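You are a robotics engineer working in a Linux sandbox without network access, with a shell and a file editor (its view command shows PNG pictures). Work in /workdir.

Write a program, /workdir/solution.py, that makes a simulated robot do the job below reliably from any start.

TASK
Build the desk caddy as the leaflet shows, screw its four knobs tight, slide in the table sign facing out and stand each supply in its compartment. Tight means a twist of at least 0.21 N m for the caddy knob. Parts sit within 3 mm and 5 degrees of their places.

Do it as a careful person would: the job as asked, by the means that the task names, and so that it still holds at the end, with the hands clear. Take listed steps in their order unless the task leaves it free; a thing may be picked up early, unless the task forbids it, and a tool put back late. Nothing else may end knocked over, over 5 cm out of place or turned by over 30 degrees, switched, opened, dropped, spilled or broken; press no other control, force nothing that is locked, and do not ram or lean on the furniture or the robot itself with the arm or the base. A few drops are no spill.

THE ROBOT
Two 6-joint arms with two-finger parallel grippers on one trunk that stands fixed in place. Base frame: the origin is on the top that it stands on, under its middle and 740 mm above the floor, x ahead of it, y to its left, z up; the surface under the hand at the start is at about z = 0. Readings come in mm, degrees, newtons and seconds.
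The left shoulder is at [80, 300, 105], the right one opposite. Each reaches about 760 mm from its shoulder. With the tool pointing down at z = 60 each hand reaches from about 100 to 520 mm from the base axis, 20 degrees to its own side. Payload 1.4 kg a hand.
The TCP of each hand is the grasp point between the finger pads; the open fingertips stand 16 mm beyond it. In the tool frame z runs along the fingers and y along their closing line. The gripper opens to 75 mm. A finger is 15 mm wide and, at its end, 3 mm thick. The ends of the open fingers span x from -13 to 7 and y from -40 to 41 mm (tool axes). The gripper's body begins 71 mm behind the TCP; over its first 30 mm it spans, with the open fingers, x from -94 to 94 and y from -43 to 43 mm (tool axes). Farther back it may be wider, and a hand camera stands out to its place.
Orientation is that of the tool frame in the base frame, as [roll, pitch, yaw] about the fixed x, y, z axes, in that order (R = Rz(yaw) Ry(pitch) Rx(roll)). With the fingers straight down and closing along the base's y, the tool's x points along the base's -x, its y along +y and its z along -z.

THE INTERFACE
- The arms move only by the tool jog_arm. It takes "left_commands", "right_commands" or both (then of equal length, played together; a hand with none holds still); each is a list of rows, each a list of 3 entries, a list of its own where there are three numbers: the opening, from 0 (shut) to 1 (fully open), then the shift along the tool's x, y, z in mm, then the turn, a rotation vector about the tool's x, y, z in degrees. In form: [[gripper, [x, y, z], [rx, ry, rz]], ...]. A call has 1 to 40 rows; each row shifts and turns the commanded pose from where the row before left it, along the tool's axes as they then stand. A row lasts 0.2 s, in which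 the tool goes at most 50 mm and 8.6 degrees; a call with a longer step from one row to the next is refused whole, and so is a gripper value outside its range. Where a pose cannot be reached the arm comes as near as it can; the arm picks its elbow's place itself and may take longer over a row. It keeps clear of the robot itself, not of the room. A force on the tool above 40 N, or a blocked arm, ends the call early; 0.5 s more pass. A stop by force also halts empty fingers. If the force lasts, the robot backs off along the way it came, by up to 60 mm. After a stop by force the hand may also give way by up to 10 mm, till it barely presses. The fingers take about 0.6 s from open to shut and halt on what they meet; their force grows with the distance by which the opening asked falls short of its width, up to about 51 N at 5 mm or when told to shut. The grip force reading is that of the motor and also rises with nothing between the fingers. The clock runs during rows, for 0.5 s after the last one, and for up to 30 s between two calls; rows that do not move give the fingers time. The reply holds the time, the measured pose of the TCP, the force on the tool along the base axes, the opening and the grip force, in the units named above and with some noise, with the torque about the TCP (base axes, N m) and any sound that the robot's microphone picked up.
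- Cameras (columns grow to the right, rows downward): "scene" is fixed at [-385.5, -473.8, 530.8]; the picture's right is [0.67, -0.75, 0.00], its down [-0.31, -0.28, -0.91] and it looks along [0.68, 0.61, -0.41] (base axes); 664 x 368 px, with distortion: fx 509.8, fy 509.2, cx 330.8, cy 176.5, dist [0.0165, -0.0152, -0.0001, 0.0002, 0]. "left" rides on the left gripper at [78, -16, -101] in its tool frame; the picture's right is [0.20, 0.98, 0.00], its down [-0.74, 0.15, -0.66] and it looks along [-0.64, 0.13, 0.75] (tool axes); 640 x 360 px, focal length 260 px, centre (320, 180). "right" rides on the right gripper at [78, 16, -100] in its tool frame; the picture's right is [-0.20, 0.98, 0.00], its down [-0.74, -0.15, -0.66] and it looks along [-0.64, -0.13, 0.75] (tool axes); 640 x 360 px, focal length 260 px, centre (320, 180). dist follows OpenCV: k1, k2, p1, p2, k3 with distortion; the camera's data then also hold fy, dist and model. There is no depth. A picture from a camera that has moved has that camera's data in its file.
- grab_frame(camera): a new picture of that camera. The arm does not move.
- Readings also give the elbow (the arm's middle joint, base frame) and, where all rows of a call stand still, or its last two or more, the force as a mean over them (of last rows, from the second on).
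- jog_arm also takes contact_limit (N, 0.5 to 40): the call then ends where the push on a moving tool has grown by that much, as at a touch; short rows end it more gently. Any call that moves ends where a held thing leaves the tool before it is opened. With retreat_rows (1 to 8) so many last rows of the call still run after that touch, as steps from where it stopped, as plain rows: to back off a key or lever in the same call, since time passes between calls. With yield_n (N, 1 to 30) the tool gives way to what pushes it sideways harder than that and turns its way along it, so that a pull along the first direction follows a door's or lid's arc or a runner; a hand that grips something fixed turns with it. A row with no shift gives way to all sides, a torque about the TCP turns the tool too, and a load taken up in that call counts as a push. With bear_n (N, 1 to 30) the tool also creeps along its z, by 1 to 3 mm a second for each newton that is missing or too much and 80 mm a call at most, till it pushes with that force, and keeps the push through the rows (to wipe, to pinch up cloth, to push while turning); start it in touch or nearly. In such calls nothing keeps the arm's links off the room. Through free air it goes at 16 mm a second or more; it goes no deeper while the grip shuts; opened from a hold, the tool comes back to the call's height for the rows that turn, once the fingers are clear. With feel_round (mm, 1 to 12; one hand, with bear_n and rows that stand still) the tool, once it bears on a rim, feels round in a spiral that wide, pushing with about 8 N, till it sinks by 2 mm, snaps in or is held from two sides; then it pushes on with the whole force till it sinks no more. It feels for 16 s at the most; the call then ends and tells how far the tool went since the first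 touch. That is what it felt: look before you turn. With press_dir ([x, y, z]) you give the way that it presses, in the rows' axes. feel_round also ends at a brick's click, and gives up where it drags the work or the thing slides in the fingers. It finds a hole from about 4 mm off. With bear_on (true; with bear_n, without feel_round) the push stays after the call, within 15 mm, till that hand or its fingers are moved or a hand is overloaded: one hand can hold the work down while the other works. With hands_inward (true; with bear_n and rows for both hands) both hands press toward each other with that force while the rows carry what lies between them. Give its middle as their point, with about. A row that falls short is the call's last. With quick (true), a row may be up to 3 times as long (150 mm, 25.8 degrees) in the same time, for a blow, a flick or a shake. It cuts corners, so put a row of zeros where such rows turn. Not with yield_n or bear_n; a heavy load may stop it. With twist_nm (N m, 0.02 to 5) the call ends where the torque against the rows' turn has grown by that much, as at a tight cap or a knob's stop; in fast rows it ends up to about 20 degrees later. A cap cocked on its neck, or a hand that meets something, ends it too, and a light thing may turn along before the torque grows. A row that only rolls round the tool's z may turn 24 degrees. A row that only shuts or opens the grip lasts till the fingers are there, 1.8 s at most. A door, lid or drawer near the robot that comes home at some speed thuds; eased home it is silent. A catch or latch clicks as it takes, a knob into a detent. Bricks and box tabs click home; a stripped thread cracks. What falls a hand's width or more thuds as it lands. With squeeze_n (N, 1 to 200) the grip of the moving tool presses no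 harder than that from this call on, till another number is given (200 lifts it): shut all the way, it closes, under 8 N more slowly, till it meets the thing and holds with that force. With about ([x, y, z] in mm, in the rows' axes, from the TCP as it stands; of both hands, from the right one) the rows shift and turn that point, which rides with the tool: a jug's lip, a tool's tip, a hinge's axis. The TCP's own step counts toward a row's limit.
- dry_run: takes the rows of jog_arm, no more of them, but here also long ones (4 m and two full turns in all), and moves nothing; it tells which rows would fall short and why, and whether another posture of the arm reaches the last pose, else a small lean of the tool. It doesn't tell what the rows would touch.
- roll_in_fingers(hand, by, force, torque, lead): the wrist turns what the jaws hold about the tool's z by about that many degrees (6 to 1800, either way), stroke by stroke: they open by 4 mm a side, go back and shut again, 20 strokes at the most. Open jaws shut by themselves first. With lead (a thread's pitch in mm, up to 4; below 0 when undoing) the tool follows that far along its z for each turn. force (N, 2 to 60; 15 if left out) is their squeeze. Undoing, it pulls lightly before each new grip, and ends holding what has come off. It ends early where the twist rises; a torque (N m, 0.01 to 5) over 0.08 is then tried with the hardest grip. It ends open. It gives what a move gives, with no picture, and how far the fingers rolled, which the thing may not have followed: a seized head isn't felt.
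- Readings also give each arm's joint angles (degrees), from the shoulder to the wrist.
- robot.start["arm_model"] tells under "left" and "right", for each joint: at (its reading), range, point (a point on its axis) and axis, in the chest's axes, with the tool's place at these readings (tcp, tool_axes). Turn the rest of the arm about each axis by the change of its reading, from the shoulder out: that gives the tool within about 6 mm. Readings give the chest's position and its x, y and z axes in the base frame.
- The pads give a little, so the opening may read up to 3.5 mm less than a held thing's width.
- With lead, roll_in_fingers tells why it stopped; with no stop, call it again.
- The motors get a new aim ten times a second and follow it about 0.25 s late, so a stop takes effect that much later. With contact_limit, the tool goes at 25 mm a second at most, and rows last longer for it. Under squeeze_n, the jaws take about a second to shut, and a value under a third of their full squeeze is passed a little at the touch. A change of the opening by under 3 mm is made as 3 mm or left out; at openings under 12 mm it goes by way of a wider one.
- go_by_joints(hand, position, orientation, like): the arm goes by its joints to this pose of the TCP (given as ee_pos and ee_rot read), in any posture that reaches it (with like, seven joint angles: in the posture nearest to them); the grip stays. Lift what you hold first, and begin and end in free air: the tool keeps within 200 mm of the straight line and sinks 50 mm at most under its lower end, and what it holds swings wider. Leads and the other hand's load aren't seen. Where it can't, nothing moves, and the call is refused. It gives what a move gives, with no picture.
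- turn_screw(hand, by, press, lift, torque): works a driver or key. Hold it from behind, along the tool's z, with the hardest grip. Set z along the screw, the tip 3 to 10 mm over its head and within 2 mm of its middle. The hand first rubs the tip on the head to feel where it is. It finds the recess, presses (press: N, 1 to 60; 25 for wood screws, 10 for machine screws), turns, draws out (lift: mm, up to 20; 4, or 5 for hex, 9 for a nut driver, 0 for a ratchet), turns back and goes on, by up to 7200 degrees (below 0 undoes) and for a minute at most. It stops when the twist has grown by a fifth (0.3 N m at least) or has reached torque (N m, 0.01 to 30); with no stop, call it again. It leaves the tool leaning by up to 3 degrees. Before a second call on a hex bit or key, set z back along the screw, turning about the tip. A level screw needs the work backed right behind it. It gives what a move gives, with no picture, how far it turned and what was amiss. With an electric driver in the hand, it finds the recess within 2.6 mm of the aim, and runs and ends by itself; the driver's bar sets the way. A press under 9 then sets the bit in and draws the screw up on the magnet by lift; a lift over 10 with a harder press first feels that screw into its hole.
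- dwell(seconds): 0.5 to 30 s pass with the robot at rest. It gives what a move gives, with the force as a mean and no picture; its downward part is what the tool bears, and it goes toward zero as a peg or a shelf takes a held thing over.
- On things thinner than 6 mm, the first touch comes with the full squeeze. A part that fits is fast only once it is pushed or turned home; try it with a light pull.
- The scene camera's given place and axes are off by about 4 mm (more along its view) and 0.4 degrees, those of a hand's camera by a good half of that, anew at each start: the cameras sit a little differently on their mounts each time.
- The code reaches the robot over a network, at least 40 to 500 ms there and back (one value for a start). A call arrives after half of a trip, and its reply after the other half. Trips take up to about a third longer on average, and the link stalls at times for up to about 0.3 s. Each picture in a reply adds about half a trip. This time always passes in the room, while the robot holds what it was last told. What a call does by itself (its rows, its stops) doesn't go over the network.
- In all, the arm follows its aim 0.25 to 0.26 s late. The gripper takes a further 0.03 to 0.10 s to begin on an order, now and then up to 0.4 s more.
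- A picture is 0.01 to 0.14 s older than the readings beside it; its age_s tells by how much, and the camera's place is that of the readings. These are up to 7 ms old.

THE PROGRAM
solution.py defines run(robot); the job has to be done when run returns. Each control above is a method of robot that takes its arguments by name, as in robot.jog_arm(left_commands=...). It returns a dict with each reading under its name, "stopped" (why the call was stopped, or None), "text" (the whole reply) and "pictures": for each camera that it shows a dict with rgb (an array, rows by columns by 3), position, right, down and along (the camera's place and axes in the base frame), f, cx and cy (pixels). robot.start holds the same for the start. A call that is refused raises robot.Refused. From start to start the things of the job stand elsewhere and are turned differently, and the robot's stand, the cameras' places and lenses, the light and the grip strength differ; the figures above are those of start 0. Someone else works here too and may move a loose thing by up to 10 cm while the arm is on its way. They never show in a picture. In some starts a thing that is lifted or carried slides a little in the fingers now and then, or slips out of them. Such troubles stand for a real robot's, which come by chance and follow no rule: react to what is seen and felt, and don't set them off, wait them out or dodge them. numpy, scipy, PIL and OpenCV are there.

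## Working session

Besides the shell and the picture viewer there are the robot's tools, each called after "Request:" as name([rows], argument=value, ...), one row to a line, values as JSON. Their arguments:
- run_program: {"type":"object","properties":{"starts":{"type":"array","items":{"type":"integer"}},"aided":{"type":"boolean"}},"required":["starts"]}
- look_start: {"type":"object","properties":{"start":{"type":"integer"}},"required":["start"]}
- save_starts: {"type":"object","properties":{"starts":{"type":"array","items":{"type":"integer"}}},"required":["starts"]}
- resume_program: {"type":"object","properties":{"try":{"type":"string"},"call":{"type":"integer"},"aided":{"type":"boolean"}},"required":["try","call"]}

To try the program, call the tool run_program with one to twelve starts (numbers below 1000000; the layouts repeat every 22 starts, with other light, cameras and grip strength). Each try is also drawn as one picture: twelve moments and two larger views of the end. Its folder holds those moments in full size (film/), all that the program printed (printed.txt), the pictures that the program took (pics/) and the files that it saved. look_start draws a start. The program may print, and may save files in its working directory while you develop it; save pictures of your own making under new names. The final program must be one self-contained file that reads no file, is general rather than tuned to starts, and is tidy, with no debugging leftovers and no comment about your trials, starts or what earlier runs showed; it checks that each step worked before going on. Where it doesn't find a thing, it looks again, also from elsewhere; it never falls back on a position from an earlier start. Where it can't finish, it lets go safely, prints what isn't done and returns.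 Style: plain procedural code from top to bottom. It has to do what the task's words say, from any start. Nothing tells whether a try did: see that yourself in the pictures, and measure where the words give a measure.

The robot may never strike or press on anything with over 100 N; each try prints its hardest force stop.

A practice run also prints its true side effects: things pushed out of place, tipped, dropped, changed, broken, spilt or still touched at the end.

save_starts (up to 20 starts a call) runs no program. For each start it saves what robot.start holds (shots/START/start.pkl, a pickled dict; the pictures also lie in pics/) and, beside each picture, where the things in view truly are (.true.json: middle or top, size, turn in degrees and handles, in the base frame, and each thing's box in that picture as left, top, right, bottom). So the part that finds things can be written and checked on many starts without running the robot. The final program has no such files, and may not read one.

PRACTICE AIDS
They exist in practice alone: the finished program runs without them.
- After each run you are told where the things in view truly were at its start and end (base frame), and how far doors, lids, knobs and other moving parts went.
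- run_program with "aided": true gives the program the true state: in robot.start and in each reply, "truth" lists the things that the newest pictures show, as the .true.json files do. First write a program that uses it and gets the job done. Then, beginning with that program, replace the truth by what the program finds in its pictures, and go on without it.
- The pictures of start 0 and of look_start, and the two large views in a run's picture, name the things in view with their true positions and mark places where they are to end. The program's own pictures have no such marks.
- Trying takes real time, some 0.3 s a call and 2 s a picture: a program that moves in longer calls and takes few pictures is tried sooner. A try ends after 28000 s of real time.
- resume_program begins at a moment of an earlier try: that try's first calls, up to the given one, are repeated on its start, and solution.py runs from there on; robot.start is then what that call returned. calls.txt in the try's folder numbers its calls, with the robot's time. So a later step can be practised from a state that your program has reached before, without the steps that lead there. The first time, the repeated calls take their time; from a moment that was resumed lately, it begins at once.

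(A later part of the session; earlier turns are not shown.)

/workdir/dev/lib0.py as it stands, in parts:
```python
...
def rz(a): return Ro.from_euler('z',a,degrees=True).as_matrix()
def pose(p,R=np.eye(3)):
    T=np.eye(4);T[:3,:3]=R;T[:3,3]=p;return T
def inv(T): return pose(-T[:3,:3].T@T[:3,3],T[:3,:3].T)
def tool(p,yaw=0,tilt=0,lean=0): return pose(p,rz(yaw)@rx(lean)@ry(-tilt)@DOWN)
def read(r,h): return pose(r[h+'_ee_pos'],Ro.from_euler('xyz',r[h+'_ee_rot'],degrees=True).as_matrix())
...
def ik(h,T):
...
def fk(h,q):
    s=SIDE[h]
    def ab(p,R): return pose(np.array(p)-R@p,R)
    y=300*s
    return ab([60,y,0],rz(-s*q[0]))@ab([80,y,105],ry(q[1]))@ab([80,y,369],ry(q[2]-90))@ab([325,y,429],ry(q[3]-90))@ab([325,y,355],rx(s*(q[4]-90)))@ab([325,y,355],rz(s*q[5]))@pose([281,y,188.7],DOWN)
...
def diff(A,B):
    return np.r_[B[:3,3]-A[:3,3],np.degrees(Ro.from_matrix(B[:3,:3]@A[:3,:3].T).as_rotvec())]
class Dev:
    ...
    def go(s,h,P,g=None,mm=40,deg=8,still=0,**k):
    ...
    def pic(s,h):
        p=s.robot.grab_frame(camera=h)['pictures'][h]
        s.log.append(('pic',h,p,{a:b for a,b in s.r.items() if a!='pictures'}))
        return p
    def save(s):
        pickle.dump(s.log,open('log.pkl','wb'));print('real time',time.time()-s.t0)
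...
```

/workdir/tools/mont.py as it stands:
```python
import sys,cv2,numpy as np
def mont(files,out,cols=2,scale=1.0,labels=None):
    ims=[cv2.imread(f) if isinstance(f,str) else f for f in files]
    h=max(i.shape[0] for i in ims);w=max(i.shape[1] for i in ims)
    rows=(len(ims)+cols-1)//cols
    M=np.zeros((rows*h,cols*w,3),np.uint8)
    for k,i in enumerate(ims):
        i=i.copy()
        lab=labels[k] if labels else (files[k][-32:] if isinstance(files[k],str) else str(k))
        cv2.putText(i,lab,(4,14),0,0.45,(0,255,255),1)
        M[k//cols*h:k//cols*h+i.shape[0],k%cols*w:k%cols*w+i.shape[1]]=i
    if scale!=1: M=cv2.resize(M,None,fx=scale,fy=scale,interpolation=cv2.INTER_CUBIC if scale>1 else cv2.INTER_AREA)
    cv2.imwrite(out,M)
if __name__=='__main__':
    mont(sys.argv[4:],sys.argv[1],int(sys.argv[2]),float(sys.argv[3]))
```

```bash
cd /workdir; cat > dev/vis0.py <<'E'
# ---- colours
TABLE,WOOD,BROWN,RED,YELLOW,GREEN,BLUE,TEAL,WHITE,ORANGE,PURPLE,BLACK,STEEL=range(13)
def ramp(x,a,b): return np.clip((x-a)/(b-a),0,1)
def band(x,a,b,c,d): return np.minimum(ramp(x,a,b),ramp(x,d,c))
def make_view(p):
    rgb=p['rgb'].astype(np.float32)
    L=np.log(cv2.GaussianBlur(rgb,(0,0),0.8)+6)
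    a,b=L[...,0]-L[...,1],L[...,2]-L[...,1];v=L.max(2)
    t=(a<-0.06)&(a>-0.26)&(b<0.0)&(b>-0.24)&(L[...,1]>4.3)
    if t.mean()>0.03:
        a=a-np.median(a[t])-0.13;b=b-np.median(b[t])-0.11;v=v-np.median(v[t])
    else: v=v-4.95
    M=np.zeros((13,)+a.shape,np.float32)
    M[TABLE]=band(a,-0.3,-0.22,-0.08,-0.03)*band(b,-0.36,-0.26,-0.03,0.05)*ramp(v,-1.1,-0.8)
    M[WOOD]=band(a,0.0,0.07,0.22,0.32)*band(b,-0.75,-0.55,-0.2,-0.12)*ramp(v,-1.0,-0.7)
    M[BROWN]=band(a,0.1,0.22,0.5,0.62)*band(b,-0.95,-0.8,-0.24,-0.15)
    M[RED]=ramp(a,0.45,0.65)*ramp(b+0.6*a,-0.1,0.15)
    M[YELLOW]=band(a,-0.1,0.0,0.32,0.42)*ramp(b,-0.62,-0.85)
    M[GREEN]=ramp(a,-0.25,-0.42)*ramp(b,-0.25,-0.42)
    M[BLUE]=ramp(b,0.15,0.35)*ramp(a,0.02,-0.1)
    M[TEAL]=ramp(a,-0.28,-0.42)*band(b,-0.28,-0.18,0.1,0.2)
    M[WHITE]=band(a,-0.08,-0.04,0.05,0.09)*band(b,-0.2,-0.14,0.06,0.12)*ramp(v,-0.6,-0.35)
    M[ORANGE]=ramp(a,0.4,0.52)*ramp(b+0.6*a,-0.15,-0.35)
    M[PURPLE]=ramp(a,0.08,0.2)*ramp(b,0.2,0.35)
    M[BLACK]=band(a,-0.16,-0.09,0.1,0.18)*band(b,-0.32,-0.22,0.12,0.2)*ramp(v,-0.45,-0.75)
    C=pose(p['position'],Ro.from_matrix(np.array([p['right'],p['down'],p['along']]).T).as_matrix())
    return dict(rgb=rgb,M=M,C=C,f=p['f'],c=np.array([p['cx'],p['cy']])-0.5)
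def move(T,P): return P@T[:3,:3].T+T[:3,3]
def project(view,P):
    Q=move(inv(view['C']),P);return view['f']*Q[...,:2]/np.maximum(Q[...,2:],1)+view['c']
def rays(view,uv):
    d=np.concatenate([(uv-view['c'])/view['f'],np.ones(uv.shape[:-1]+(1,))],-1)
    return d@view['C'][:3,:3].T
def on_plane(view,uv,z):
    d=rays(view,np.asarray(uv,float));o=view['C'][:3,3];return o+d*((z-o[2])/d[...,2:])
def sample(img,uv):
    uv=uv.astype(np.float32);return cv2.remap(img,uv[...,0],uv[...,1],cv2.INTER_LINEAR,borderMode=cv2.BORDER_REPLICATE)
# ---- models
def make_model(boxes,cyls=(),step=3.0):
    """boxes: (x0,x1,y0,y1,z0,z1,colour); cyls: (x,y,r,z0,z1,colour)"""
    B=np.array(boxes,float).reshape(-1,7);Y=np.array(cyls,float).reshape(-1,6)
    lo=np.minimum(B[:,0:6:2],B[:,1:6:2]);hi=np.maximum(B[:,0:6:2],B[:,1:6:2])
    P,D,K=[np.zeros((0,3))],[np.zeros((0,3))],[np.zeros(0)]
    I=np.eye(3)
    for l,h,col in zip(lo,hi,B[:,6]):
        for i in range(3):
            j,k=(i+1)%3,(i+2)%3
            if h[i]-l[i]<2: continue
            n=max(2,int((h[i]-l[i])/step));t=l[i]+(np.arange(n)+0.5)/n*(h[i]-l[i])
            for u in (l[j],h[j]):
                for w in (l[k],h[k]):
                    p=t[:,None]*I[i]+u*I[j]+w*I[k]
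                    q=p[:,None]+0.01*np.array([I[j]+I[k],I[j]-I[k],-I[j]+I[k],-I[j]-I[k]])
                    full=((q[:,:,None]>lo)&(q[:,:,None]<hi)).all(3).any(2).sum(1)
                    keep=(full==1)|((full==3)&((h-l).min()>0.5))
                    P.append(p[keep]);D.append(np.tile(I[i],(keep.sum(),1)));K.append(np.full(keep.sum(),col))
    for x,y,r,z0,z1,col in Y:
        n=max(12,int(2*np.pi*r/step));a=np.arange(n)*2*np.pi/n
        for z in ((z0,z1) if z1-z0>0.5 else (z1,)):
            P.append(np.c_[x+r*np.cos(a),y+r*np.sin(a),np.full(n,z)]);D.append(np.c_[-np.sin(a),np.cos(a),0*a]);K.append(np.full(n,col))
    return dict(lo=lo,hi=hi,col=np.r_[B[:,6],Y[:,5]].astype(int),cyls=Y,P=np.vstack(P),D=np.vstack(D),K=np.concatenate(K).astype(int),step=step)
def outline(model,eye):
    P,D,K=[model['P']],[model['D']],[model['K']]
    for x,y,r,z0,z1,col in model['cyls']:
        e=eye[:2]-(x,y);d=np.hypot(*e)
        if d<1.2*r or z1-z0<2: continue
        n=max(2,int((z1-z0)/model['step']));z=z0+(np.arange(n)+0.5)/n*(z1-z0)
        for a in np.arctan2(e[1],e[0])+np.arccos(r/d)*np.array([1,-1]):
            P.append(np.c_[np.full(n,x+r*np.cos(a)),np.full(n,y+r*np.sin(a)),z]);D.append(np.tile([0,0,1.],(n,1)));K.append(np.full(n,int(col)))
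    return np.vstack(P),np.vstack(D),np.concatenate(K)
def cast(bodies,eye,d):
    """nearest hit along each ray: ray parameter, body number, colour"""
    t=np.full(len(d),1e9);who=np.full(len(d),-1);col=np.full(len(d),-1)
    for n,b in enumerate(bodies):
        m=b['model'];o=move(inv(b['T']),eye);e=d@b['T'][:3,:3];e=np.where(np.abs(e)<1e-9,1e-9,e)
        t0=np.full((len(d),len(m['lo'])),-1e9);t1=-t0
        for i in range(3):
            u,w=np.outer(1/e[:,i],m['lo'][:,i]-o[i]),np.outer(1/e[:,i],m['hi'][:,i]-o[i])
            t0=np.maximum(t0,np.minimum(u,w));t1=np.minimum(t1,np.maximum(u,w))
        H=np.where((t0<t1)&(t0>0),t0,1e9)
        Y=m['cyls']
        if len(Y):
            c=Y[:,:2]-o[:2];A=(e[:,:2]**2).sum(1)[:,None];mid=e[:,:2]@c.T/A
            h2=mid**2-((c**2).sum(1)-(Y[:,2]-0.03)**2)/A;h=np.sqrt(np.maximum(h2,0))
            u,w=np.outer(1/e[:,2],Y[:,3]-o[2]),np.outer(1/e[:,2],Y[:,4]-o[2])
            t0=np.maximum(mid-h,np.minimum(u,w));t1=np.minimum(mid+h,np.maximum(u,w))
            H=np.c_[H,np.where((h2>0)&(t0<t1)&(t0>0),t0,1e9)]
        k=H.argmin(1);h=H[np.arange(len(d)),k];near=h<t
        t[near]=h[near];who[near]=n;col[near]=m['col'][k[near]]
    return t,who,col
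def edges(view,bodies,n):
    """visible edge points of body n: local points, directions and the colours on both sides"""
    b=bodies[n];eye=view['C'][:3,3]
    P,D,K=outline(b['model'],move(inv(b['T']),eye))
    W=move(b['T'],P);uv=project(view,W);h,w=view['M'].shape[1:]
    ok=(uv[:,0]>3)&(uv[:,0]<w-4)&(uv[:,1]>3)&(uv[:,1]<h-4)&((W-eye)@view['C'][:3,2]>20)
    ok[ok]=cast(bodies,eye,W[ok]-eye)[0]>0.997
    P,D,K,W,uv=P[ok],D[ok],K[ok],W[ok],uv[ok]
    t=project(view,W+D@b['T'][:3,:3].T*0.1)-uv;t/=np.linalg.norm(t,axis=1)[:,None]+1e-9
    N=np.c_[-t[:,1],t[:,0]]
    side=np.array([cast(bodies,eye,rays(view,uv+s*N))[2] for s in (-1.2,1.2)]).T
    return dict(P=P,N=N,K=K,side=side)
def match(view,T,E,reach,fine):
    """for each edge point the place along its normal where the picture shows that edge, and a weight"""
    uv=project(view,move(T,E['P']));N=E['N'];n=len(uv)
    if n==0: return uv,np.zeros(0)
    if fine:
        s=np.arange(-reach-1.5,reach+1.51,0.5);line=uv[:,None]+s[None,:,None]*N[:,None]
        along=np.c_[N[:,1],-N[:,0]][:,None]
        prof=sum(sample(view['rgb'],line+k*along) for k in (-1,0,1))/3
        g=np.linalg.norm(prof[:,3:]-prof[:,:-3],axis=2);s=(s[3:]+s[:-3])/2
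        peak=(g[:,1:-1]>=g[:,2:])&(g[:,1:-1]>g[:,:-2])
        k=np.where(peak,g[:,1:-1]*np.exp(-0.5*(s[1:-1]/(0.7*reach))**2),0).argmax(1)+1;i=np.arange(n)
        l,c,r=g[i,k-1],g[i,k],g[i,k+1]
        at=s[k]+0.25*(l-r)/np.minimum(l-2*c+r,-1e-6)
        w=peak[i,k-1]*ramp(c,6,30)
        for j,sg in ((0,-1),(1,1)):
            q=(uv+(at+sg*2.5)[:,None]*N)[:,None]
            w=w*np.where((sample(view['M'][BLACK],q)[:,0]>0.5)&(E['side']!=BLACK).all(1)&(E['side'][:,j]>=0),0,1)
        return uv+np.clip(at,-reach,reach)[:,None]*N,w
    s=np.arange(-reach-3,reach+3.01,1.0);line=uv[:,None]+s[None,:,None]*N[:,None]
    prof=np.zeros((n,len(s)));used=np.zeros(n);differ=E['side'][:,0]!=E['side'][:,1]
    for col in np.unique(E['side']):
        if col in (-1,STEEL): continue
        for j,sg in ((0,1),(1,-1)):
            m=differ&(E['side'][:,j]==col)
            if m.any(): prof[m]+=sg*sample(view['M'][col],line[m]);used[m]+=1
    g=(prof[:,:-5]+prof[:,1:-4]+prof[:,2:-3]-prof[:,3:-2]-prof[:,4:-1]-prof[:,5:])/3/np.maximum(used,1)[:,None];s=(s[5:]+s[:-5])/2
    k=(g*np.exp(-0.5*(s/(1.3*reach))**2)).argmax(1)
    return uv+s[k][:,None]*N,ramp(g[np.arange(n),k],0.35,0.7)
def nudge(T,x): return T@pose(x[:3],Ro.from_rotvec(x[3:],degrees=True).as_matrix())
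def offset(A,B):
    D=inv(A)@B;return np.r_[D[:3,3],Ro.from_matrix(D[:3,:3]).as_rotvec(degrees=True)]
def slopes(view,T,E,goal):
    """edge misfit in pixels and its change with a small move of the body in its own axes"""
    X=inv(view['C'])@T;Q=move(X,E['P']);N=E['N']
    res=((goal-view['f']*Q[:,:2]/Q[:,2:]-view['c'])*N).sum(1)
    G=np.c_[N,-(N*Q[:,:2]).sum(1)/Q[:,2]]*view['f']/Q[:,2:]@X[:3,:3]
    return res,np.c_[G,np.radians(np.cross(E['P'],G))]
def fit(view,bodies,n,sigma,stages=((24,0),(12,0),(6,0),(3,0),(2.5,1),(1.5,1),(1.5,1)),prior=None):
    b=bodies[n];T0=b['T'] if prior is None else prior;S=np.diag(1/np.array(sigma,float)**2)
    for reach,fine in stages:
        E=edges(view,bodies,n);goal,w0=match(view,b['T'],E,reach,fine)
        for cut in (2.0,1.0,0.6,0.6):
            res,J=slopes(view,b['T'],E,goal)
            w=w0*np.maximum(0,1-(res/(cut*reach))**2)**2
            k=w/(0.4*reach)**2;H=J.T@(J*k[:,None])+S
            b['T']=nudge(b['T'],np.linalg.solve(H,J.T@(k*res)-S@offset(T0,b['T'])))
    return dict(E=E,goal=goal,w=w,res=res,H=H,rms=np.sqrt((w*res**2).sum()/(w.sum()+1e-9)),n=w.sum(),of=len(w))
E
cat > dev/models0.py <<'E'
def turned(boxes):
    out=[]
    for x0,x1,y0,y1,z0,z1,c in boxes:
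        for k in range(4):
            out.append((x0,x1,y0,y1,z0,z1,c));x0,x1,y0,y1=-y1,-y0,x0,x1
    return out
def mirrored(boxes): return boxes+[(-b[1],-b[0])+tuple(b[2:]) for b in boxes]
ZB,ZP,PI,PO,ST=10,7,41,67,54
BASE=make_model([(-70,70,-70,70,0,ZP,WOOD),(-70,70,-PI,PI,ZP,ZB,WOOD),(-PI,PI,-70,70,ZP,ZB,WOOD)]+turned([(-70,70,PO,70,ZP,ZB,WOOD)])
  +[(-35,35,-68,-57,ZB,ZB+.1,RED),(-35,35,57,68,ZB,ZB+.1,GREEN),(57,68,-35,35,ZB,ZB+.1,YELLOW),(-68,-57,-35,35,ZB,ZB+.1,BLUE)],
  [(x*ST,y*ST,2.5,ZP,72,STEEL) for x in (-1,1) for y in (-1,1)]+[(x*ST,y*ST,3,72,80,STEEL) for x in (-1,1) for y in (-1,1)])
E
cat > dev/dbg.py <<'E'
def draw(view,bodies,s=2,fits=None,crop=None):
    im=np.clip(255*(view['rgb']/255)**0.8,0,255).astype(np.uint8)[...,::-1]
    im=cv2.resize(im,None,fx=s,fy=s,interpolation=cv2.INTER_CUBIC)
    for n,b in enumerate(bodies):
        E=edges(view,bodies,n);uv=(project(view,move(b['T'],E['P']))+0.5)*s-0.5
        for p,N in zip(uv,E['N']):
            t=np.array([N[1],-N[0]])*s*0.5
            cv2.line(im,tuple(np.round((p-t)*8).astype(int)),tuple(np.round((p+t)*8).astype(int)),(255,0,255),1,cv2.LINE_AA,3)
    im=im[::-1,::-1].copy()
    if crop: x,y,rx_,ry_=crop;im=im[max(0,int((y-ry_)*s)):int((y+ry_)*s),max(0,int((x-rx_)*s)):int((x+rx_)*s)].copy()
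    return im
def classes(view):
    pal=np.array([[120,160,120],[120,190,230],[30,70,140],[0,0,255],[0,255,255],[0,255,0],[255,0,0],[200,200,0],[255,255,255],[0,140,255],[255,0,160],[60,60,60],[0,0,0]],float)
    M=view['M'];return (pal[M.argmax(0)]*M.max(0)[...,None]).astype(np.uint8)[::-1,::-1].copy()
import sys,glob;sys.path.insert(0,'/workdir/tools')
from mont import mont
def loadpics(run,i=0):
    d=sorted(glob.glob(f'/workdir/runs/{run:03d}_*'))[i]
    return [l for l in pickle.load(open(d+'/log.pkl','rb')) if l[0]=='pic']
E
cat > dev/g1.py <<'E'
for f in ['lib0','vis0','models0','dbg']: exec(open(f'/workdir/dev/{f}.py').read())
L=loadpics(6);ims=[]
T0=pose([263,215,0],rz(87))
for k in [0,1,2,3,4,5,6,7,8,9,14,17,21]:
    v=make_view(L[k][2]);b=[dict(model=BASE,T=T0.copy())]
    t=time.time();r=fit(v,b,0,[20,20,10,5,5,5])
    print(k,diff(T0,b[0]['T']),r['n'],r['of'],r['rms'],time.time()-t)
    if k in (3,5,6): ims+=[draw(v,b,3,crop=(320,260,160,100))]
    if k==6: ims+=[cv2.resize(classes(v),None,fx=1.5,fy=1.5)]
mont(ims,'/workdir/v/a.png',2)
E
python3 dev/g1.py
```

```text
0 [  5.5    5.55 -21.07  -0.81   3.21   1.88] 280.78611796170014 631 0.20615809573735863 0.027515649795532227
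1 [  8.6    7.31 -18.07  -0.52   2.2    1.66] 303.38006460614747 864 0.23660222355990881 0.02843785285949707
2 [-3.34 -1.56  5.34 -0.78  3.15  2.08] 204.7747041582164 447 0.30094083966217616 0.021863460540771484
3 [-6.18  2.3   4.65 -0.62  2.64  1.72] 355.7235536645652 657 0.25791619166083135 0.02664017677307129
4 [ -1.74   3.74 -17.09  -1.33 -12.49  -0.05] 96.26693034519649 502 0.31593666126797904 0.02264261245727539
5 [  4.5    7.69 -17.19  -1.7    2.39   1.95] 256.5076005958234 548 0.20835201319192248 0.02362823486328125
6 [ -4.99   8.78 -17.57   0.24   1.78   1.73] 345.82532189537505 1029 0.27749163671745747 0.034520864486694336
7 [-1.76 -1.58  4.35 -1.41  1.76  1.82] 230.07349040521558 467 0.26857712579252974 0.021908998489379883
8 [ 7.95 -4.38  7.49 -1.86  0.96  1.85] 373.2316793442061 690 0.26117793087443814 0.02703714370727539
9 [ 6.24 -4.07  7.81 -1.67  1.53  2.01] 323.3950866714972 601 0.2587528024338318 0.025844573974609375
14 [ 3.85 -3.69  5.81 -1.44  1.56  2.05] 568.3649492517675 1008 0.2652804371744957 0.03386807441711426
17 [  2.08  -8.11 -12.84  -2.15   2.9    1.37] 228.18502055181574 698 0.23739651175811072 0.026623964309692383
21 [-0.4  -2.12  2.21 -1.27  2.12  1.66] 587.6925457351268 1100 0.24519282960964797 0.03428912162780762
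```

View /workdir/v/a.png

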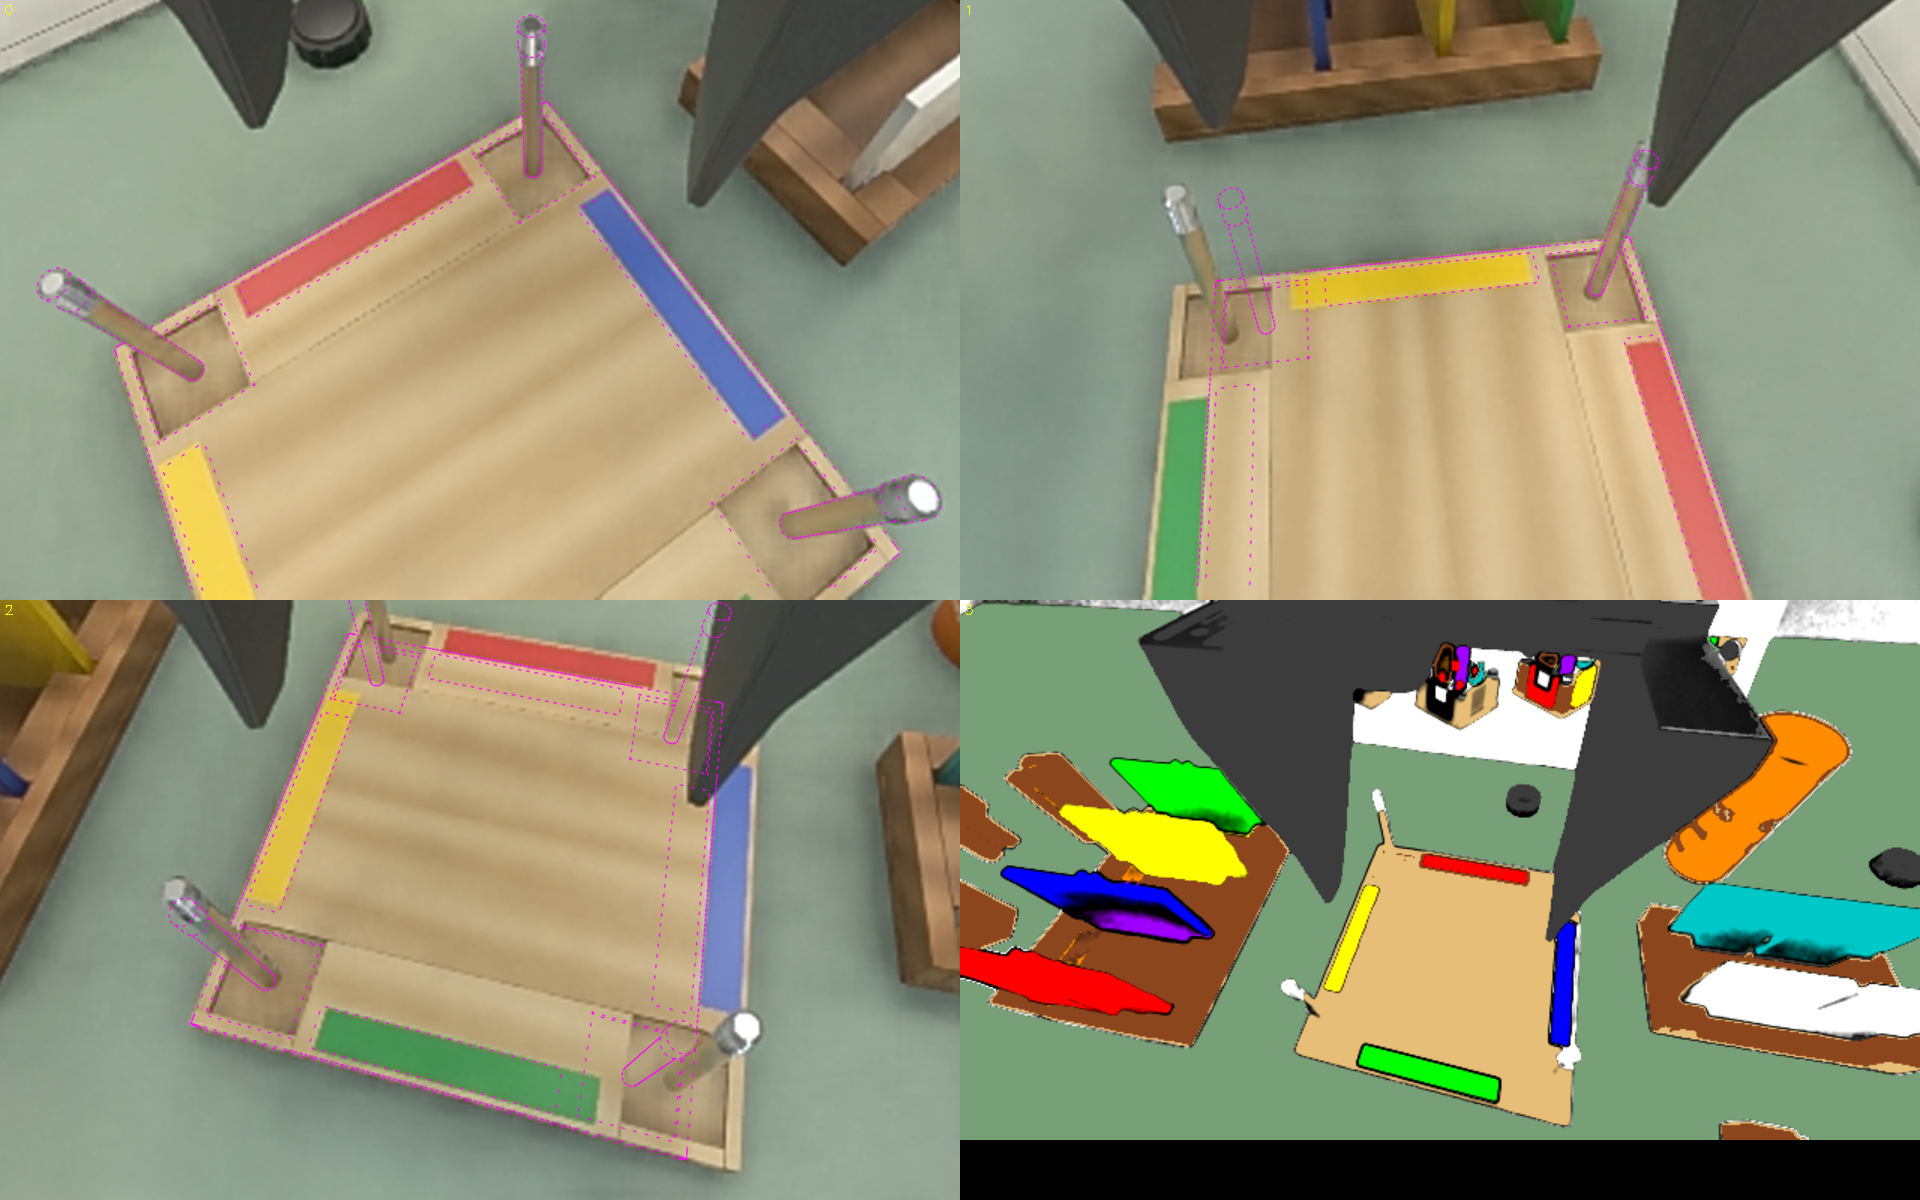

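```bash
cd /workdir; cat >> dev/vis0.py <<'E'
def soft(view,col,blur):
    key=(col,blur)
    if key not in view: view[key]=cv2.GaussianBlur(view['M'][col],(0,0),blur)
    return view[key]
def search(view,bodies,n,moves,blur=3):
    """score of each of the given poses of body n by the colours on both sides of its edges"""
    E=edges(view,bodies,n);m=E['side'][:,0]!=E['side'][:,1]
    P,N,side=E['P'][m][::2],E['N'][m][::2],E['side'][m][::2]
    score=np.zeros(len(moves))
    if len(P)==0: return score
    uv=project(view,np.einsum('kij,nj->kni',moves[:,:3,:3],P)+moves[:,None,:3,3])
    for col in np.unique(side):
        if col==STEEL: continue
        img=soft(view,TABLE if col<0 else col,blur)
        for j,sg in ((0,-1),(1,1)):
            m=side[:,j]==col
            if m.any(): score+=(sample(img,uv[:,m]+sg*blur*N[m])-sample(img,uv[:,m]-sg*blur*N[m])).sum(1)
    return score/len(P)
def shifted(T,span,step,turns=(0,)):
    g=np.arange(-span,span+1e-6,step)
    out=np.tile(np.array([T@pose([0,0,0],rz(a)) for a in turns])[:,None],(1,len(g)**2,1,1))
    out[...,0,3]+=np.repeat(g,len(g));out[...,1,3]+=np.tile(g,len(g))
    return out.reshape(-1,4,4)
def find(view,bodies,n,sigma,span=20,turns=(0,)):
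    c=shifted(bodies[n]['T'],span,2.5,turns);bodies[n]['T']=c[search(view,bodies,n,c).argmax()]
    return fit(view,bodies,n,sigma,((8,0),(5,0),(3,0),(2.5,1),(1.5,1),(1.5,1)))
E
cat >> dev/dbg.py <<'E'
def refine(items,fixed=(),sym=(1,1,0),tie=True,minw=8):
    """items: (view,bodies,n). Solves for the corrections to each box coordinate, with all poses free."""
    rows=[];keys={}
    for it,(v,b,n) in enumerate(items):
        E=edges(v,b,n);goal,w=match(v,b[n]['T'],E,2.0,1);res,J=slopes(v,b[n]['T'],E,goal);m=b[n]['model']
        for p,r,j,ww,kk in zip(E['P'],res,J,w,E['K']):
            if ww<0.2: continue
            c={};cyl=None
            for y in m['cyls']:
                if abs(np.hypot(*(p[:2]-y[:2]))-y[2])<1e-6 and y[3]-1e-6<=p[2]<=y[4]+1e-6: cyl=y
            if cyl is not None:
                c[('r',cyl[2],cyl[4])]=j[:2]@(p[:2]-cyl[:2])/cyl[2]
                if p[2] in cyl[3:5]: c[('cz',p[2])]=j[2]
                if abs(cyl[0])>0: c[('c',abs(cyl[0]))]=j[:2]@np.sign(cyl[:2])
            else:
                for a in range(3):
                    if np.isclose(p[a],np.r_[m['lo'][:,a],m['hi'][:,a]],atol=1e-9,rtol=0).any():
                        k=('xy' if tie and a<2 else 'xyz'[a],round(abs(p[a]) if sym[a] else p[a],2))
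                        c[k]=c.get(k,0)+j[a]*(np.sign(p[a]) if sym[a] else 1)
            c={k:x for k,x in c.items() if k not in fixed}
            for k in c: keys.setdefault(k,len(keys))
            rows.append((it,r,j,ww,c))
    A=np.zeros((len(rows),6*len(items)+len(keys)));y=np.array([r[1] for r in rows]);w0=np.array([r[3] for r in rows]);w=w0.copy()
    for i,(it,r,j,ww,c) in enumerate(rows):
        A[i,6*it:6*it+6]=j
        for k,x in c.items(): A[i,6*len(items)+keys[k]]=x
    reg=np.diag(np.r_[np.tile([.01,.01,.01,.01,.01,.01],len(items)),np.ones(len(keys))*.3])
    for s in (1.5,1,.7,.5,.4,.4):
        H=A.T@(A*w[:,None])+reg;x=np.linalg.solve(H,A.T@(w*y));e=y-A@x;w=w0/(1+(e/s)**2)**2
    sd=np.sqrt(np.diag(np.linalg.inv(H)))
    print('rms',np.sqrt((w*e*e).sum()/w.sum()))
    print('; '.join(f"{' '.join(str(z) for z in k)} -> {k[1]+x[6*len(items)+i]:.2f}±{sd[6*len(items)+i]:.2f}" for k,i in sorted(keys.items(),key=str) if (w*(A[:,6*len(items)+i]!=0)).sum()>minw))
E
sed -i 's/-68,-57/-68,-58/g; s/57,68/58,68/g' dev/models0.py
cat > dev/g1.py <<'E'
for f in ['lib0','vis0','models0','dbg']: exec(open(f'/workdir/dev/{f}.py').read())
L=loadpics(6);items=[]
T0=pose([263,215,0],rz(87))
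for k in [0,1,2,3,4,5,6,7,8,9,13,14,15,17,19,20,21,22,23,24]:
    v=make_view(L[k][2]);b=[dict(model=BASE,T=T0.copy())]
    t=time.time();r=find(v,b,0,[20,20,10,5,5,5])
    print(k,diff(T0,b[0]['T']),round(r['n']),r['of'],round(r['rms'],2),round(time.time()-t,2))
    if r['n']>0.42*r['of']: items.append((v,b,0))
refine(items,fixed=[('xy',70),('z',10.1)])
E
python3 dev/g1.py
```

```text
0 [-6.64 -1.84  3.38 -1.08  2.3   1.71] 392 556 0.23 0.04
1 [-5.05 -0.3   2.8  -0.96  2.12  1.74] 425 708 0.24 0.05
2 [-3.43 -1.18  4.73 -1.11  2.29  1.81] 253 445 0.27 0.03
3 [-6.21  2.3   4.69 -0.62  2.66  1.73] 412 657 0.25 0.05
4 [-7.47  3.77  1.31 -0.32  2.49  1.67] 337 498 0.24 0.04
5 [-2.87 -2.45  3.7  -1.86  2.28  1.96] 322 527 0.27 0.04
6 [-6.05  0.85  3.82 -1.06  2.61  1.75] 555 1026 0.24 0.06
7 [-1.9  -2.67  6.33 -0.1   3.59  2.5 ] 235 470 0.25 0.03
8 [ 7.94 -4.4   7.5  -1.86  0.99  1.85] 433 690 0.24 0.04
9 [ 6.17 -4.07  7.89 -1.68  1.56  1.99] 381 601 0.24 0.04
13 [ 3.58 -4.83  5.65 -1.53  1.6   1.7 ] 426 997 0.24 0.06
14 [ 3.84 -3.85  5.76 -1.46  1.58  2.02] 631 1006 0.24 0.06
15 [ 3.66 -4.88  5.69 -1.53  1.58  1.74] 622 1001 0.24 0.06
17 [ 1.28 -2.95  5.53 -1.32  1.93  1.75] 397 701 0.23 0.05
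19 [ 6.94 -5.73  5.91 -1.73  1.17  2.02] 714 1108 0.24 0.06
20 [ 6.62 -4.98  5.99 -1.66  1.28  1.74] 701 1107 0.24 0.06
21 [-0.41 -2.15  2.22 -1.28  2.15  1.66] 667 1100 0.22 0.06
22 [-0.28 -2.71  1.33 -1.59  2.03  1.67] 631 1100 0.24 0.07
23 [-0.19 -3.58  2.15 -1.55  2.07  1.65] 637 1064 0.25 0.06
24 [-0.21 -2.8   1.55 -1.56  2.04  1.68] 629 1105 0.25 0.07
rms 0.15354059043725948
c 54.0 -> 53.98±0.03; cz 7.0 -> 7.37±0.14; cz 72.0 -> 71.79±0.18; cz 80.0 -> 79.61±0.14; r 2.5 72.0 -> 2.71±0.02; r 3.0 80.0 -> 2.84±0.05; xy 35.0 -> 35.95±0.06; xy 41.0 -> 41.53±0.04; xy 58.0 -> 58.07±0.03; xy 67.0 -> 66.50±0.04; xy 68.0 -> 68.32±0.05; z 0.0 -> 0.43±0.11; z 10.0 -> 9.83±0.06; z 7.0 -> 9.79±0.12
```

```bash
cd /workdir; cat > dev/models0.py <<'E'
def turned(boxes):
    out=[]
    for x0,x1,y0,y1,z0,z1,c in boxes:
        for k in range(4):
            out.append((x0,x1,y0,y1,z0,z1,c));x0,x1,y0,y1=-y1,-y0,x0,x1
    return out
def mirrored(boxes): return boxes+[(-b[1],-b[0])+tuple(b[2:]) for b in boxes]
ZB,ZP,PI,PO,ST=10,7,41.5,66.5,54
BASE=make_model([(-70,70,-70,70,0,ZP,WOOD),(-70,70,-PI,PI,ZP,ZB,WOOD),(-PI,PI,-70,70,ZP,ZB,WOOD)]+turned([(-70,70,PO,70,ZP,ZB,WOOD)])
  +[(-36,36,-68.2,-58,ZB,ZB+.1,RED),(-36,36,58,68.2,ZB,ZB+.1,GREEN),(58,68.2,-36,36,ZB,ZB+.1,YELLOW),(-68.2,-58,-36,36,ZB,ZB+.1,BLUE)],
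  [(x*ST,y*ST,2.7,ZP,72,STEEL) for x in (-1,1) for y in (-1,1)]+[(x*ST,y*ST,2.9,72,79.6,STEEL) for x in (-1,1) for y in (-1,1)])
GW,GD=3.2,6
POST=make_model([(-12,GD,-12,GD,0,66,BROWN),(-12,12,-12,-GW,0,66,BROWN),(-12,-GW,-12,12,0,66,BROWN),(GW,12,GW,12,0,66,BROWN)],[(0,0,3.6,66,66.1,STEEL)],2.0)
def wall(c):
    b=[(-47.5,47.5,-2.5,2.5,0,62,c)]+mirrored([(2.6,5.6,2.5,6.5,0,62,c)])
    if c==RED: b+=mirrored([(24.6,27.6,-9,-2.5,10,60,c),(20.5,24.6,-9,-6.6,10,60,c)])+[(-27.6,27.6,-9,-2.5,7,10,c)]
    return make_model(b,step=2.5)
WALL={c:wall(c) for c in (RED,YELLOW,GREEN,BLUE)}
LOWER=make_model([(-51,51,-2,2,0,30,WHITE)]+mirrored([(2.6,51,-2,2,30,60,WHITE)]),step=2.5)
UPPER=make_model([(-51,51,-2,2,30,60,TEAL)]+mirrored([(2.6,51,-2,2,0,30,TEAL)]),step=2.5)
SIGN=make_model([(-24,24,-1.5,1.5,0,50,WOOD)],step=2.5)
E
cat > dev/g2.py <<'E'
for f in ['lib0','vis0','models0','dbg']: exec(open(f'/workdir/dev/{f}.py').read())
L=loadpics(6);T0=pose([263,215,0],rz(87))
posts=[];walls=[];reds=[];ims=[]
for k in [8,9,10,11,12,13,14,15,17,19,20]:
    v=make_view(L[k][2]);b=[dict(model=BASE,T=T0.copy())]
    if k not in (10,11,12):
        r=find(v,b,0,[20,20,10,5,5,5]);X=T0@inv(b[0]['T'])
    elif k==11: X=X9
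    if k==9: X9=X
    if k==10: X=X9
    v['C']=X@v['C']
    b=[dict(model=WALL[c],T=pose([x,405,5],rz(-90)),c=c) for c,x in ((RED,206),(BLUE,248),(YELLOW,292),(GREEN,336))]
    b+=[dict(model=POST,T=pose(p,rz(a))) for p,a in (([234,522,0],33),([325,504,0],103),([297,580,0],0),([320,632,0],0))]
    for n in range(4):
        r=find(v,b,n,[3,3,1,2,2,2],8)
        if r['n']>100: (reds if n==0 else walls).append((v,b,n))
        if k in(9,14): print(k,n,b[n]['T'][:3,3],round(r['n']),r['of'],round(r['rms'],2))
    for n in range(4,8):
        best=None;T=b[n]['T']
        for a in (range(0,360,90) if n<6 else range(0,360,15)):
            b[n]['T']=T@pose([0,0,0],rz(a));r=find(v,b,n,[5,5,2,1,1,5],10)
            if best is None or r['n']>best[0]: best=(r['n'],r['of'],a,b[n]['T'])
        b[n]['T']=best[3]
        if best[0]>90: posts.append((v,b,n));print(k,n,round(best[0]),best[1:3],best[3][:3,3])
    if k==10: ims.append(draw(v,b,5,crop=(130,270,90,85)))
    if k==8: ims.append(draw(v,b,5,crop=(330,260,90,85)))
refine(posts,fixed=[('xy',12),('z',0),('z',66)],sym=(0,0,0))
refine(walls,fixed=[('x',47.5),('z',0),('z',62),('y',-2.5)],sym=(1,0,0),tie=False)
refine(reds,fixed=[('x',47.5),('z',0),('z',62),('y',-2.5)],sym=(1,0,0),tie=False,minw=3)
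mont(ims,'/workdir/v/a.png',2)
E
python3 dev/g2.py
```

```text
8 4 246 (318, 0) [234.53 524.27  -2.22]
8 5 92 (370, 0) [324.2 504.8   0.1]
8 6 240 (310, 270) [298.33 583.5   -2.07]
8 7 196 (256, 300) [320.99 634.14  -1.64]
9 0 [205.67 404.08   6.25] 151 410 0.3
9 1 [248.04 405.22   4.2 ] 106 182 0.2
9 2 [291.57 408.27   5.17] 95 180 0.18
9 3 [335.55 405.35   4.22] 108 128 0.18
9 4 279 (320, 0) [233.92 524.25  -1.96]
9 6 275 (367, 270) [297.36 582.91  -1.65]
9 7 200 (254, 300) [320.77 634.4   -1.67]
10 4 287 (321, 0) [233.17 522.18  -0.43]
10 5 206 (321, 270) [325.29 503.87  -0.45]
10 6 292 (364, 105) [297.34 580.98  -0.68]
10 7 207 (266, 120) [320.17 632.36  -0.54]
11 4 246 (319, 0) [240.38 525.21  -1.81]
11 5 274 (349, 0) [332.89 507.45  -0.13]
12 4 257 (318, 0) [239.04 523.04  -1.65]
12 5 157 (367, 0) [330.23 503.52   1.19]
12 6 199 (259, 345) [302.52 580.74  -0.45]
14 0 [203.16 405.05   4.68] 143 381 0.27
14 1 [244.3  404.56   5.19] 93 343 0.27
14 2 [291.38 405.44   3.8 ] 169 262 0.26
14 3 [335.6  405.11   4.28] 103 152 0.21
17 5 238 (314, 0) [326.   507.68  -2.05]
19 5 241 (323, 270) [322.27 504.5    3.41]
20 5 265 (351, 270) [322.95 504.46   2.1 ]
rms 0.11925401445851128
cz 66.1 -> 66.20±0.10; r 3.6 66.1 -> 3.32±0.08; xy -12.0 -> -11.73±0.09; xy -3.2 -> -2.64±0.10; xy 3.2 -> 3.04±0.08; xy 6.0 -> 6.19±0.12
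rms 0.16189114129972063
x 2.6 -> 2.53±0.09; x 5.6 -> 6.31±0.09; y 2.5 -> 2.25±0.05; y 6.5 -> 6.18±0.08
rms 0.19736624001976694
x 2.6 -> 2.55±0.07; x 20.5 -> 20.51±0.10; x 24.6 -> 24.84±0.22; x 27.6 -> 27.82±0.10; x 5.6 -> 6.16±0.09; y -6.6 -> -6.71±0.12; y -9.0 -> -8.84±0.09; y 2.5 -> 1.99±0.06; y 6.5 -> 6.06±0.09; z 10.0 -> 10.78±1.03; z 60.0 -> 61.66±0.21; z 7.0 -> 10.69±1.08
```

View /workdir/v/a.png

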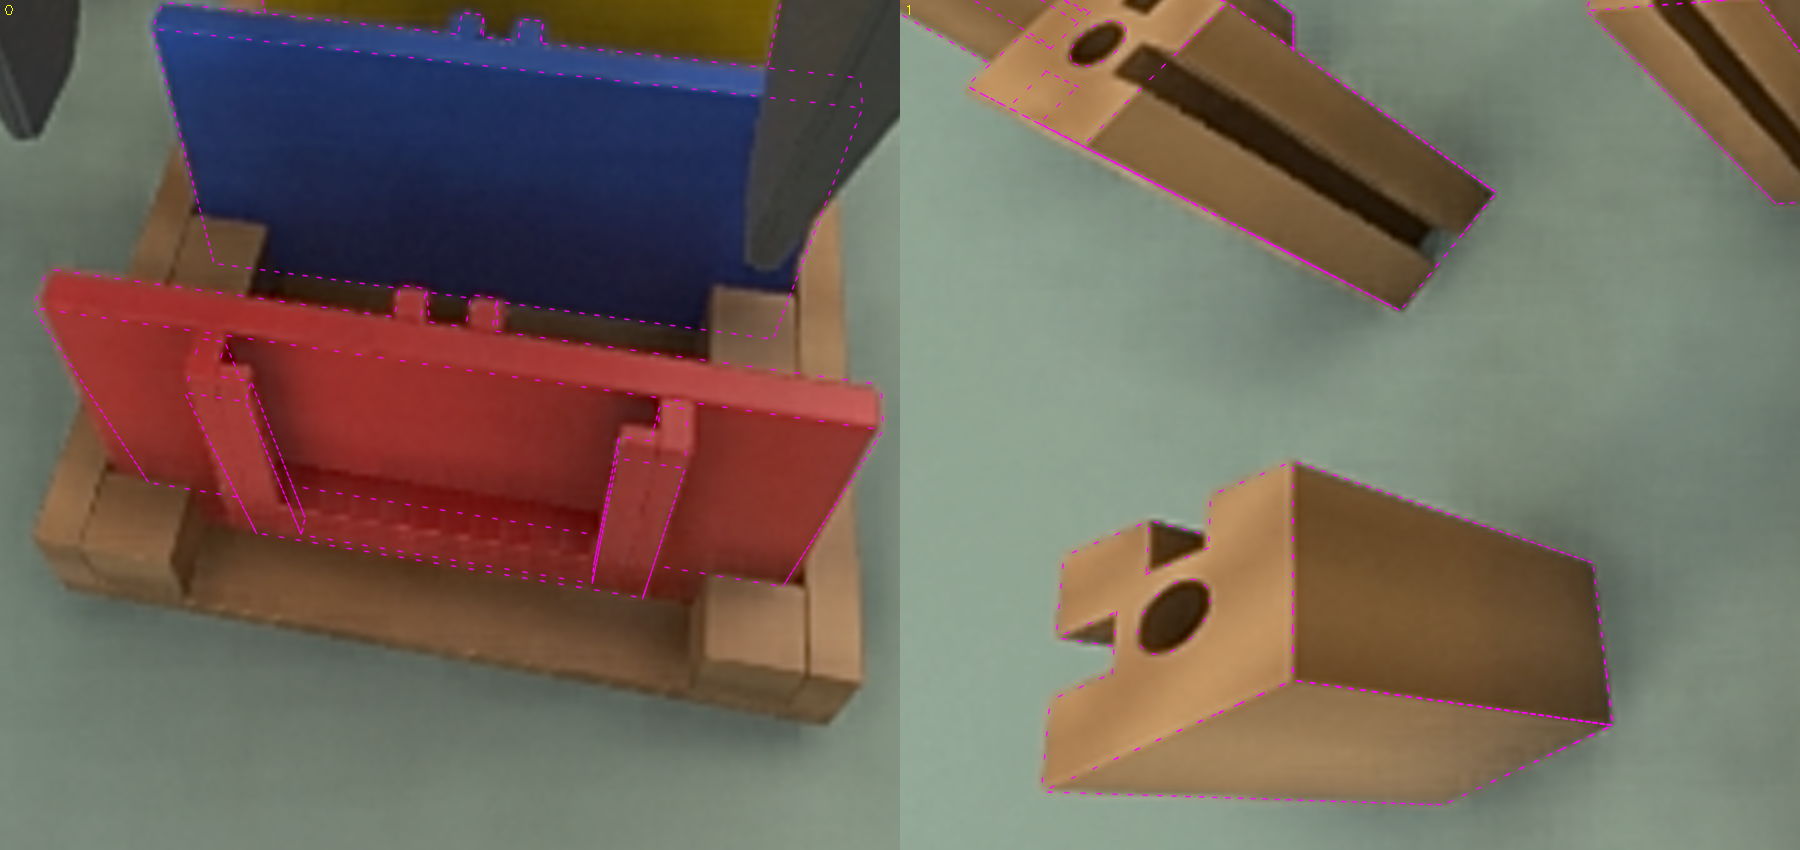

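```bash
cd /workdir; cat > dev/e3.py <<'E'
def run(robot):
    d=Dev(robot);h='left'
    P=tool([270,215,135],20,5);d.go(h,P,still=2);d.pic(h)
    q0=ik(h,P)
    seq=list(np.arange(0,2.01,.25))+list(np.arange(1.75,-2.01,-.25))+list(np.arange(-1.75,0.01,.25))
    sg=np.array([1,1,-1,1,1,1])
    for i,a in enumerate(seq):
        r=d.go(h,fk(h,q0+a*sg),still=0)
        q=ik(h,read(r,h));print(a,(q-q0)*sg,(q0+a*sg-q)*sg,r['left_wrist_force'],r['left_moment'])
        if i%2==0:d.pic(h)
    for k in range(4):
        r=robot.dwell(seconds=2);q=ik(h,read(r,h));print('dw',(q-q0)*sg)
    for a in [1.5,-1.5,1.2,-1.2,1.0,-1.0,.8,-.8,.6,-.6,0]:
        r=d.go(h,fk(h,q0+a*sg),still=0);q=ik(h,read(r,h));print(a,(q-q0)*sg)
    d.save()
E
cat dev/lib0.py dev/e3.py > solution.py
```

```text
(no output)
```

Request:
run_program(starts=[0])

```text
start 0: the program ran to its end; ended at 54 s after 67 calls; force stops 0; side effects: none; picture: runs/007_start0/film.png
truly, at the start (base frame, mm): caddy base middle [263.0, 215.0, 40.0], turned 87.0 degrees; corner post middle [325.0, 504.0, 33.0], turned 103.0 degrees; yellow caddy wall middle [294.0, 405.0, 36.0], turned -90.0 degrees; green caddy wall middle [338.0, 405.0, 36.0], turned -90.0 degrees; blue caddy wall middle [250.0, 405.0, 36.0], turned -90.0 degrees; lower divider middle [255.0, 45.0, 35.0], turned -90.0 degrees; upper divider middle [295.0, 45.0, 35.0], turned -90.0 degrees; table sign middle [190.0, 45.0, 30.0], turned -90.0 degrees; crayon tube middle [364.0, 60.0, 51.0], turned 76.0 degrees; glue stick middle [125.0, -156.0, 55.0], turned -11.0 degrees; glue bottle middle [73.0, 125.0, 65.0], turned -99.0 degrees; pencil tube middle [219.0, -61.0, 56.0], turned 62.0 degrees; caddy knob middle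 [404.0, 351.0, 7.0], turned 82.0 degrees; caddy knob middle [400.0, 182.0, 7.0], turned 50.0 degrees; caddy knob middle [140.0, -47.0, 7.0], turned 47.0 degrees; caddy knob middle [373.0, -66.0, 7.0], turned 137.0 degrees
truly, at the end (base frame, mm): caddy base middle [263.0, 215.0, 40.0], turned 87.0 degrees; corner post middle [234.0, 522.0, 33.0], turned 33.0 degrees; corner post middle [325.0, 504.0, 33.0], turned 103.0 degrees; corner post middle [297.0, 580.0, 33.0], turned -103.0 degrees; corner post middle [320.0, 632.0, 33.0], turned 33.0 degrees; red caddy wall middle [203.0, 405.0, 36.0], turned -90.0 degrees; yellow caddy wall middle [294.0, 405.0, 36.0], turned -90.0 degrees; green caddy wall middle [338.0, 405.0, 36.0], turned -90.0 degrees; blue caddy wall middle [250.0, 405.0, 36.0], turned -90.0 degrees; lower divider middle [255.0, 45.0, 35.0], turned -90.0 degrees; upper divider middle [295.0, 45.0, 35.0], turned -90.0 degrees; table sign middle [190.0, 45.0, 30.0], turned -90.0 degrees; crayon tube middle [364.0, 60.0, 51.0], turned 76.0 degrees; glue stick middle [125.0, -156.0, 55.0], turned -11.0 degrees; glue bottle middle [73.0, 125.0, 65.0], turned -99.0 degrees; pencil tube middle [219.0, -61.0, 56.0], turned 62.0 degrees
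0.05]
-0.25 [-0.02  0.42  0.48  0.44  0.    0.4 ] [-0.23 -0.67 -0.73 -0.69 -0.25 -0.65] [3.8, -3.0, 1.2] [0.0, 0.04, 0.08]
-0.5 [-0.19  0.26  0.38  0.13 -0.15 -0.08] [-0.31 -0.76 -0.88 -0.63 -0.35 -0.42] [2.8, -3.2, 1.6] [0.02, 0.04, 0.06]
-0.75 [-0.22  0.14  0.23  0.1  -0.15 -0.12] [-0.53 -0.89 -0.98 -0.85 -0.6  -0.63] [3.4, -2.1, 2.1] [0.06, 0.02, 0.05]
-1.0 [-0.77 -0.49 -0.53 -0.37 -0.43 -0.48] [-0.23 -0.51 -0.47 -0.63 -0.57 -0.52] [4.1, -3.5, 2.8] [0.1, 0.09, 0.13]
-1.25 [-0.76 -0.75 -0.81 -0.65 -0.63 -0.69] [-0.49 -0.5  -0.44 -0.6  -0.62 -0.56] [2.4, -1.4, 1.8] [0.04, 0.05, 0.05]
-1.5 [-1.07 -1.09 -1.05 -0.89 -0.76 -0.81] [-0.43 -0.41 -0.45 -0.61 -0.74 -0.69] [3.1, -1.6, 1.5] [0.03, 0.07, 0.06]
-1.75 [-1.49 -1.16 -1.17 -1.09 -1.47 -1.43] [-0.26 -0.59 -0.58 -0.66 -0.28 -0.32] [2.5, -2.8, 2.2] [0.03, 0.05, 0.08]
-2.0 [-1.71 -1.23 -1.33 -1.43 -1.66 -1.46] [-0.29 -0.77 -0.67 -0.57 -0.34 -0.54] [2.7, -1.6, 2.4] [0.05, 0.05, 0.1]
-1.75 [-1.73 -1.26 -1.35 -1.42 -1.66 -1.47] [-0.02 -0.49 -0.4  -0.33 -0.09 -0.28] [2.5, -3.0, 1.6] [0.07, 0.04, 0.05]
-1.5 [-1.64 -1.23 -1.34 -1.39 -1.41 -1.19] [ 0.14 -0.27 -0.16 -0.11 -0.09 -0.31] [-2.7, -0.2, -1.6] [0.04, -0.07, 0.09]
-1.25 [-1.54 -1.22 -1.33 -1.39 -1.41 -1.19] [ 0.29 -0.03  0.08  0.14  0.16 -0.06] [0.1, 0.5, 0.0] [-0.02, -0.04, 0.05]
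-1.0 [-1.46 -1.22 -1.37 -1.37 -1.33 -1.21] [0.46 0.22 0.37 0.37 0.33 0.21] [-2.5, 0.5, -1.2] [0.0, -0.02, 0.03]
-0.75 [-1.29 -1.19 -1.33 -1.35 -0.96 -1.05] [0.54 0.44 0.58 0.6  0.21 0.3 ] [-0.9, 3.4, -1.5] [-0.06, -0.04, -0.04]
-0.5 [-1.02 -0.93 -1.1  -0.96 -0.89 -0.95] [0.52 0.43 0.6  0.46 0.39 0.45] [-4.7, 4.1, -4.2] [-0.04, -0.05, -0.03]
-0.25 [-0.69 -0.88 -1.1  -0.98 -0.52 -0.82] [0.44 0.63 0.85 0.73 0.27 0.57] [-2.3, 1.9, -1.9] [-0.09, -0.04, -0.1]
0.0 [-0.27 -0.27 -0.65 -0.37 -0.33 -0.66] [0.27 0.27 0.65 0.37 0.33 0.66] [-2.8, 2.3, -2.2] [-0.08, -0.03, -0.07]
dw [-0.25 -0.24 -0.6  -0.35 -0.33 -0.65]
dw [-0.2  -0.28 -0.61 -0.39 -0.26 -0.6 ]
dw [-0.18 -0.26 -0.56 -0.37 -0.26 -0.58]
dw [-0.16 -0.23 -0.51 -0.35 -0.26 -0.57]
1.5 [1.08 0.85 0.67 0.97 1.12 1.04]
-1.5 [-1.08 -1.06 -0.95 -0.8  -1.06 -1.12]
1.2 [0.67 0.64 0.71 1.05 0.78 0.32]
-1.2 [-0.92 -0.46 -0.36 -0.55 -0.88 -1.04]
1.0 [0.54 0.6  0.58 0.92 0.72 0.59]
-1.0 [-0.75 -0.58 -0.45 -0.62 -0.49 -0.49]
0.8 [0.46 0.04 0.19 0.59 0.72 0.48]
-0.8 [-0.44 -0.02  0.11 -0.19 -0.42 -0.26]
0.6 [0.26 0.03 0.11 0.2  0.32 0.37]
-0.6 [-0.13  0.15 -0.05 -0.29 -0.45 -0.13]
0 [-0.15  0.13 -0.08 -0.3   0.05 -0.15]
real time 27.914791584014893
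```

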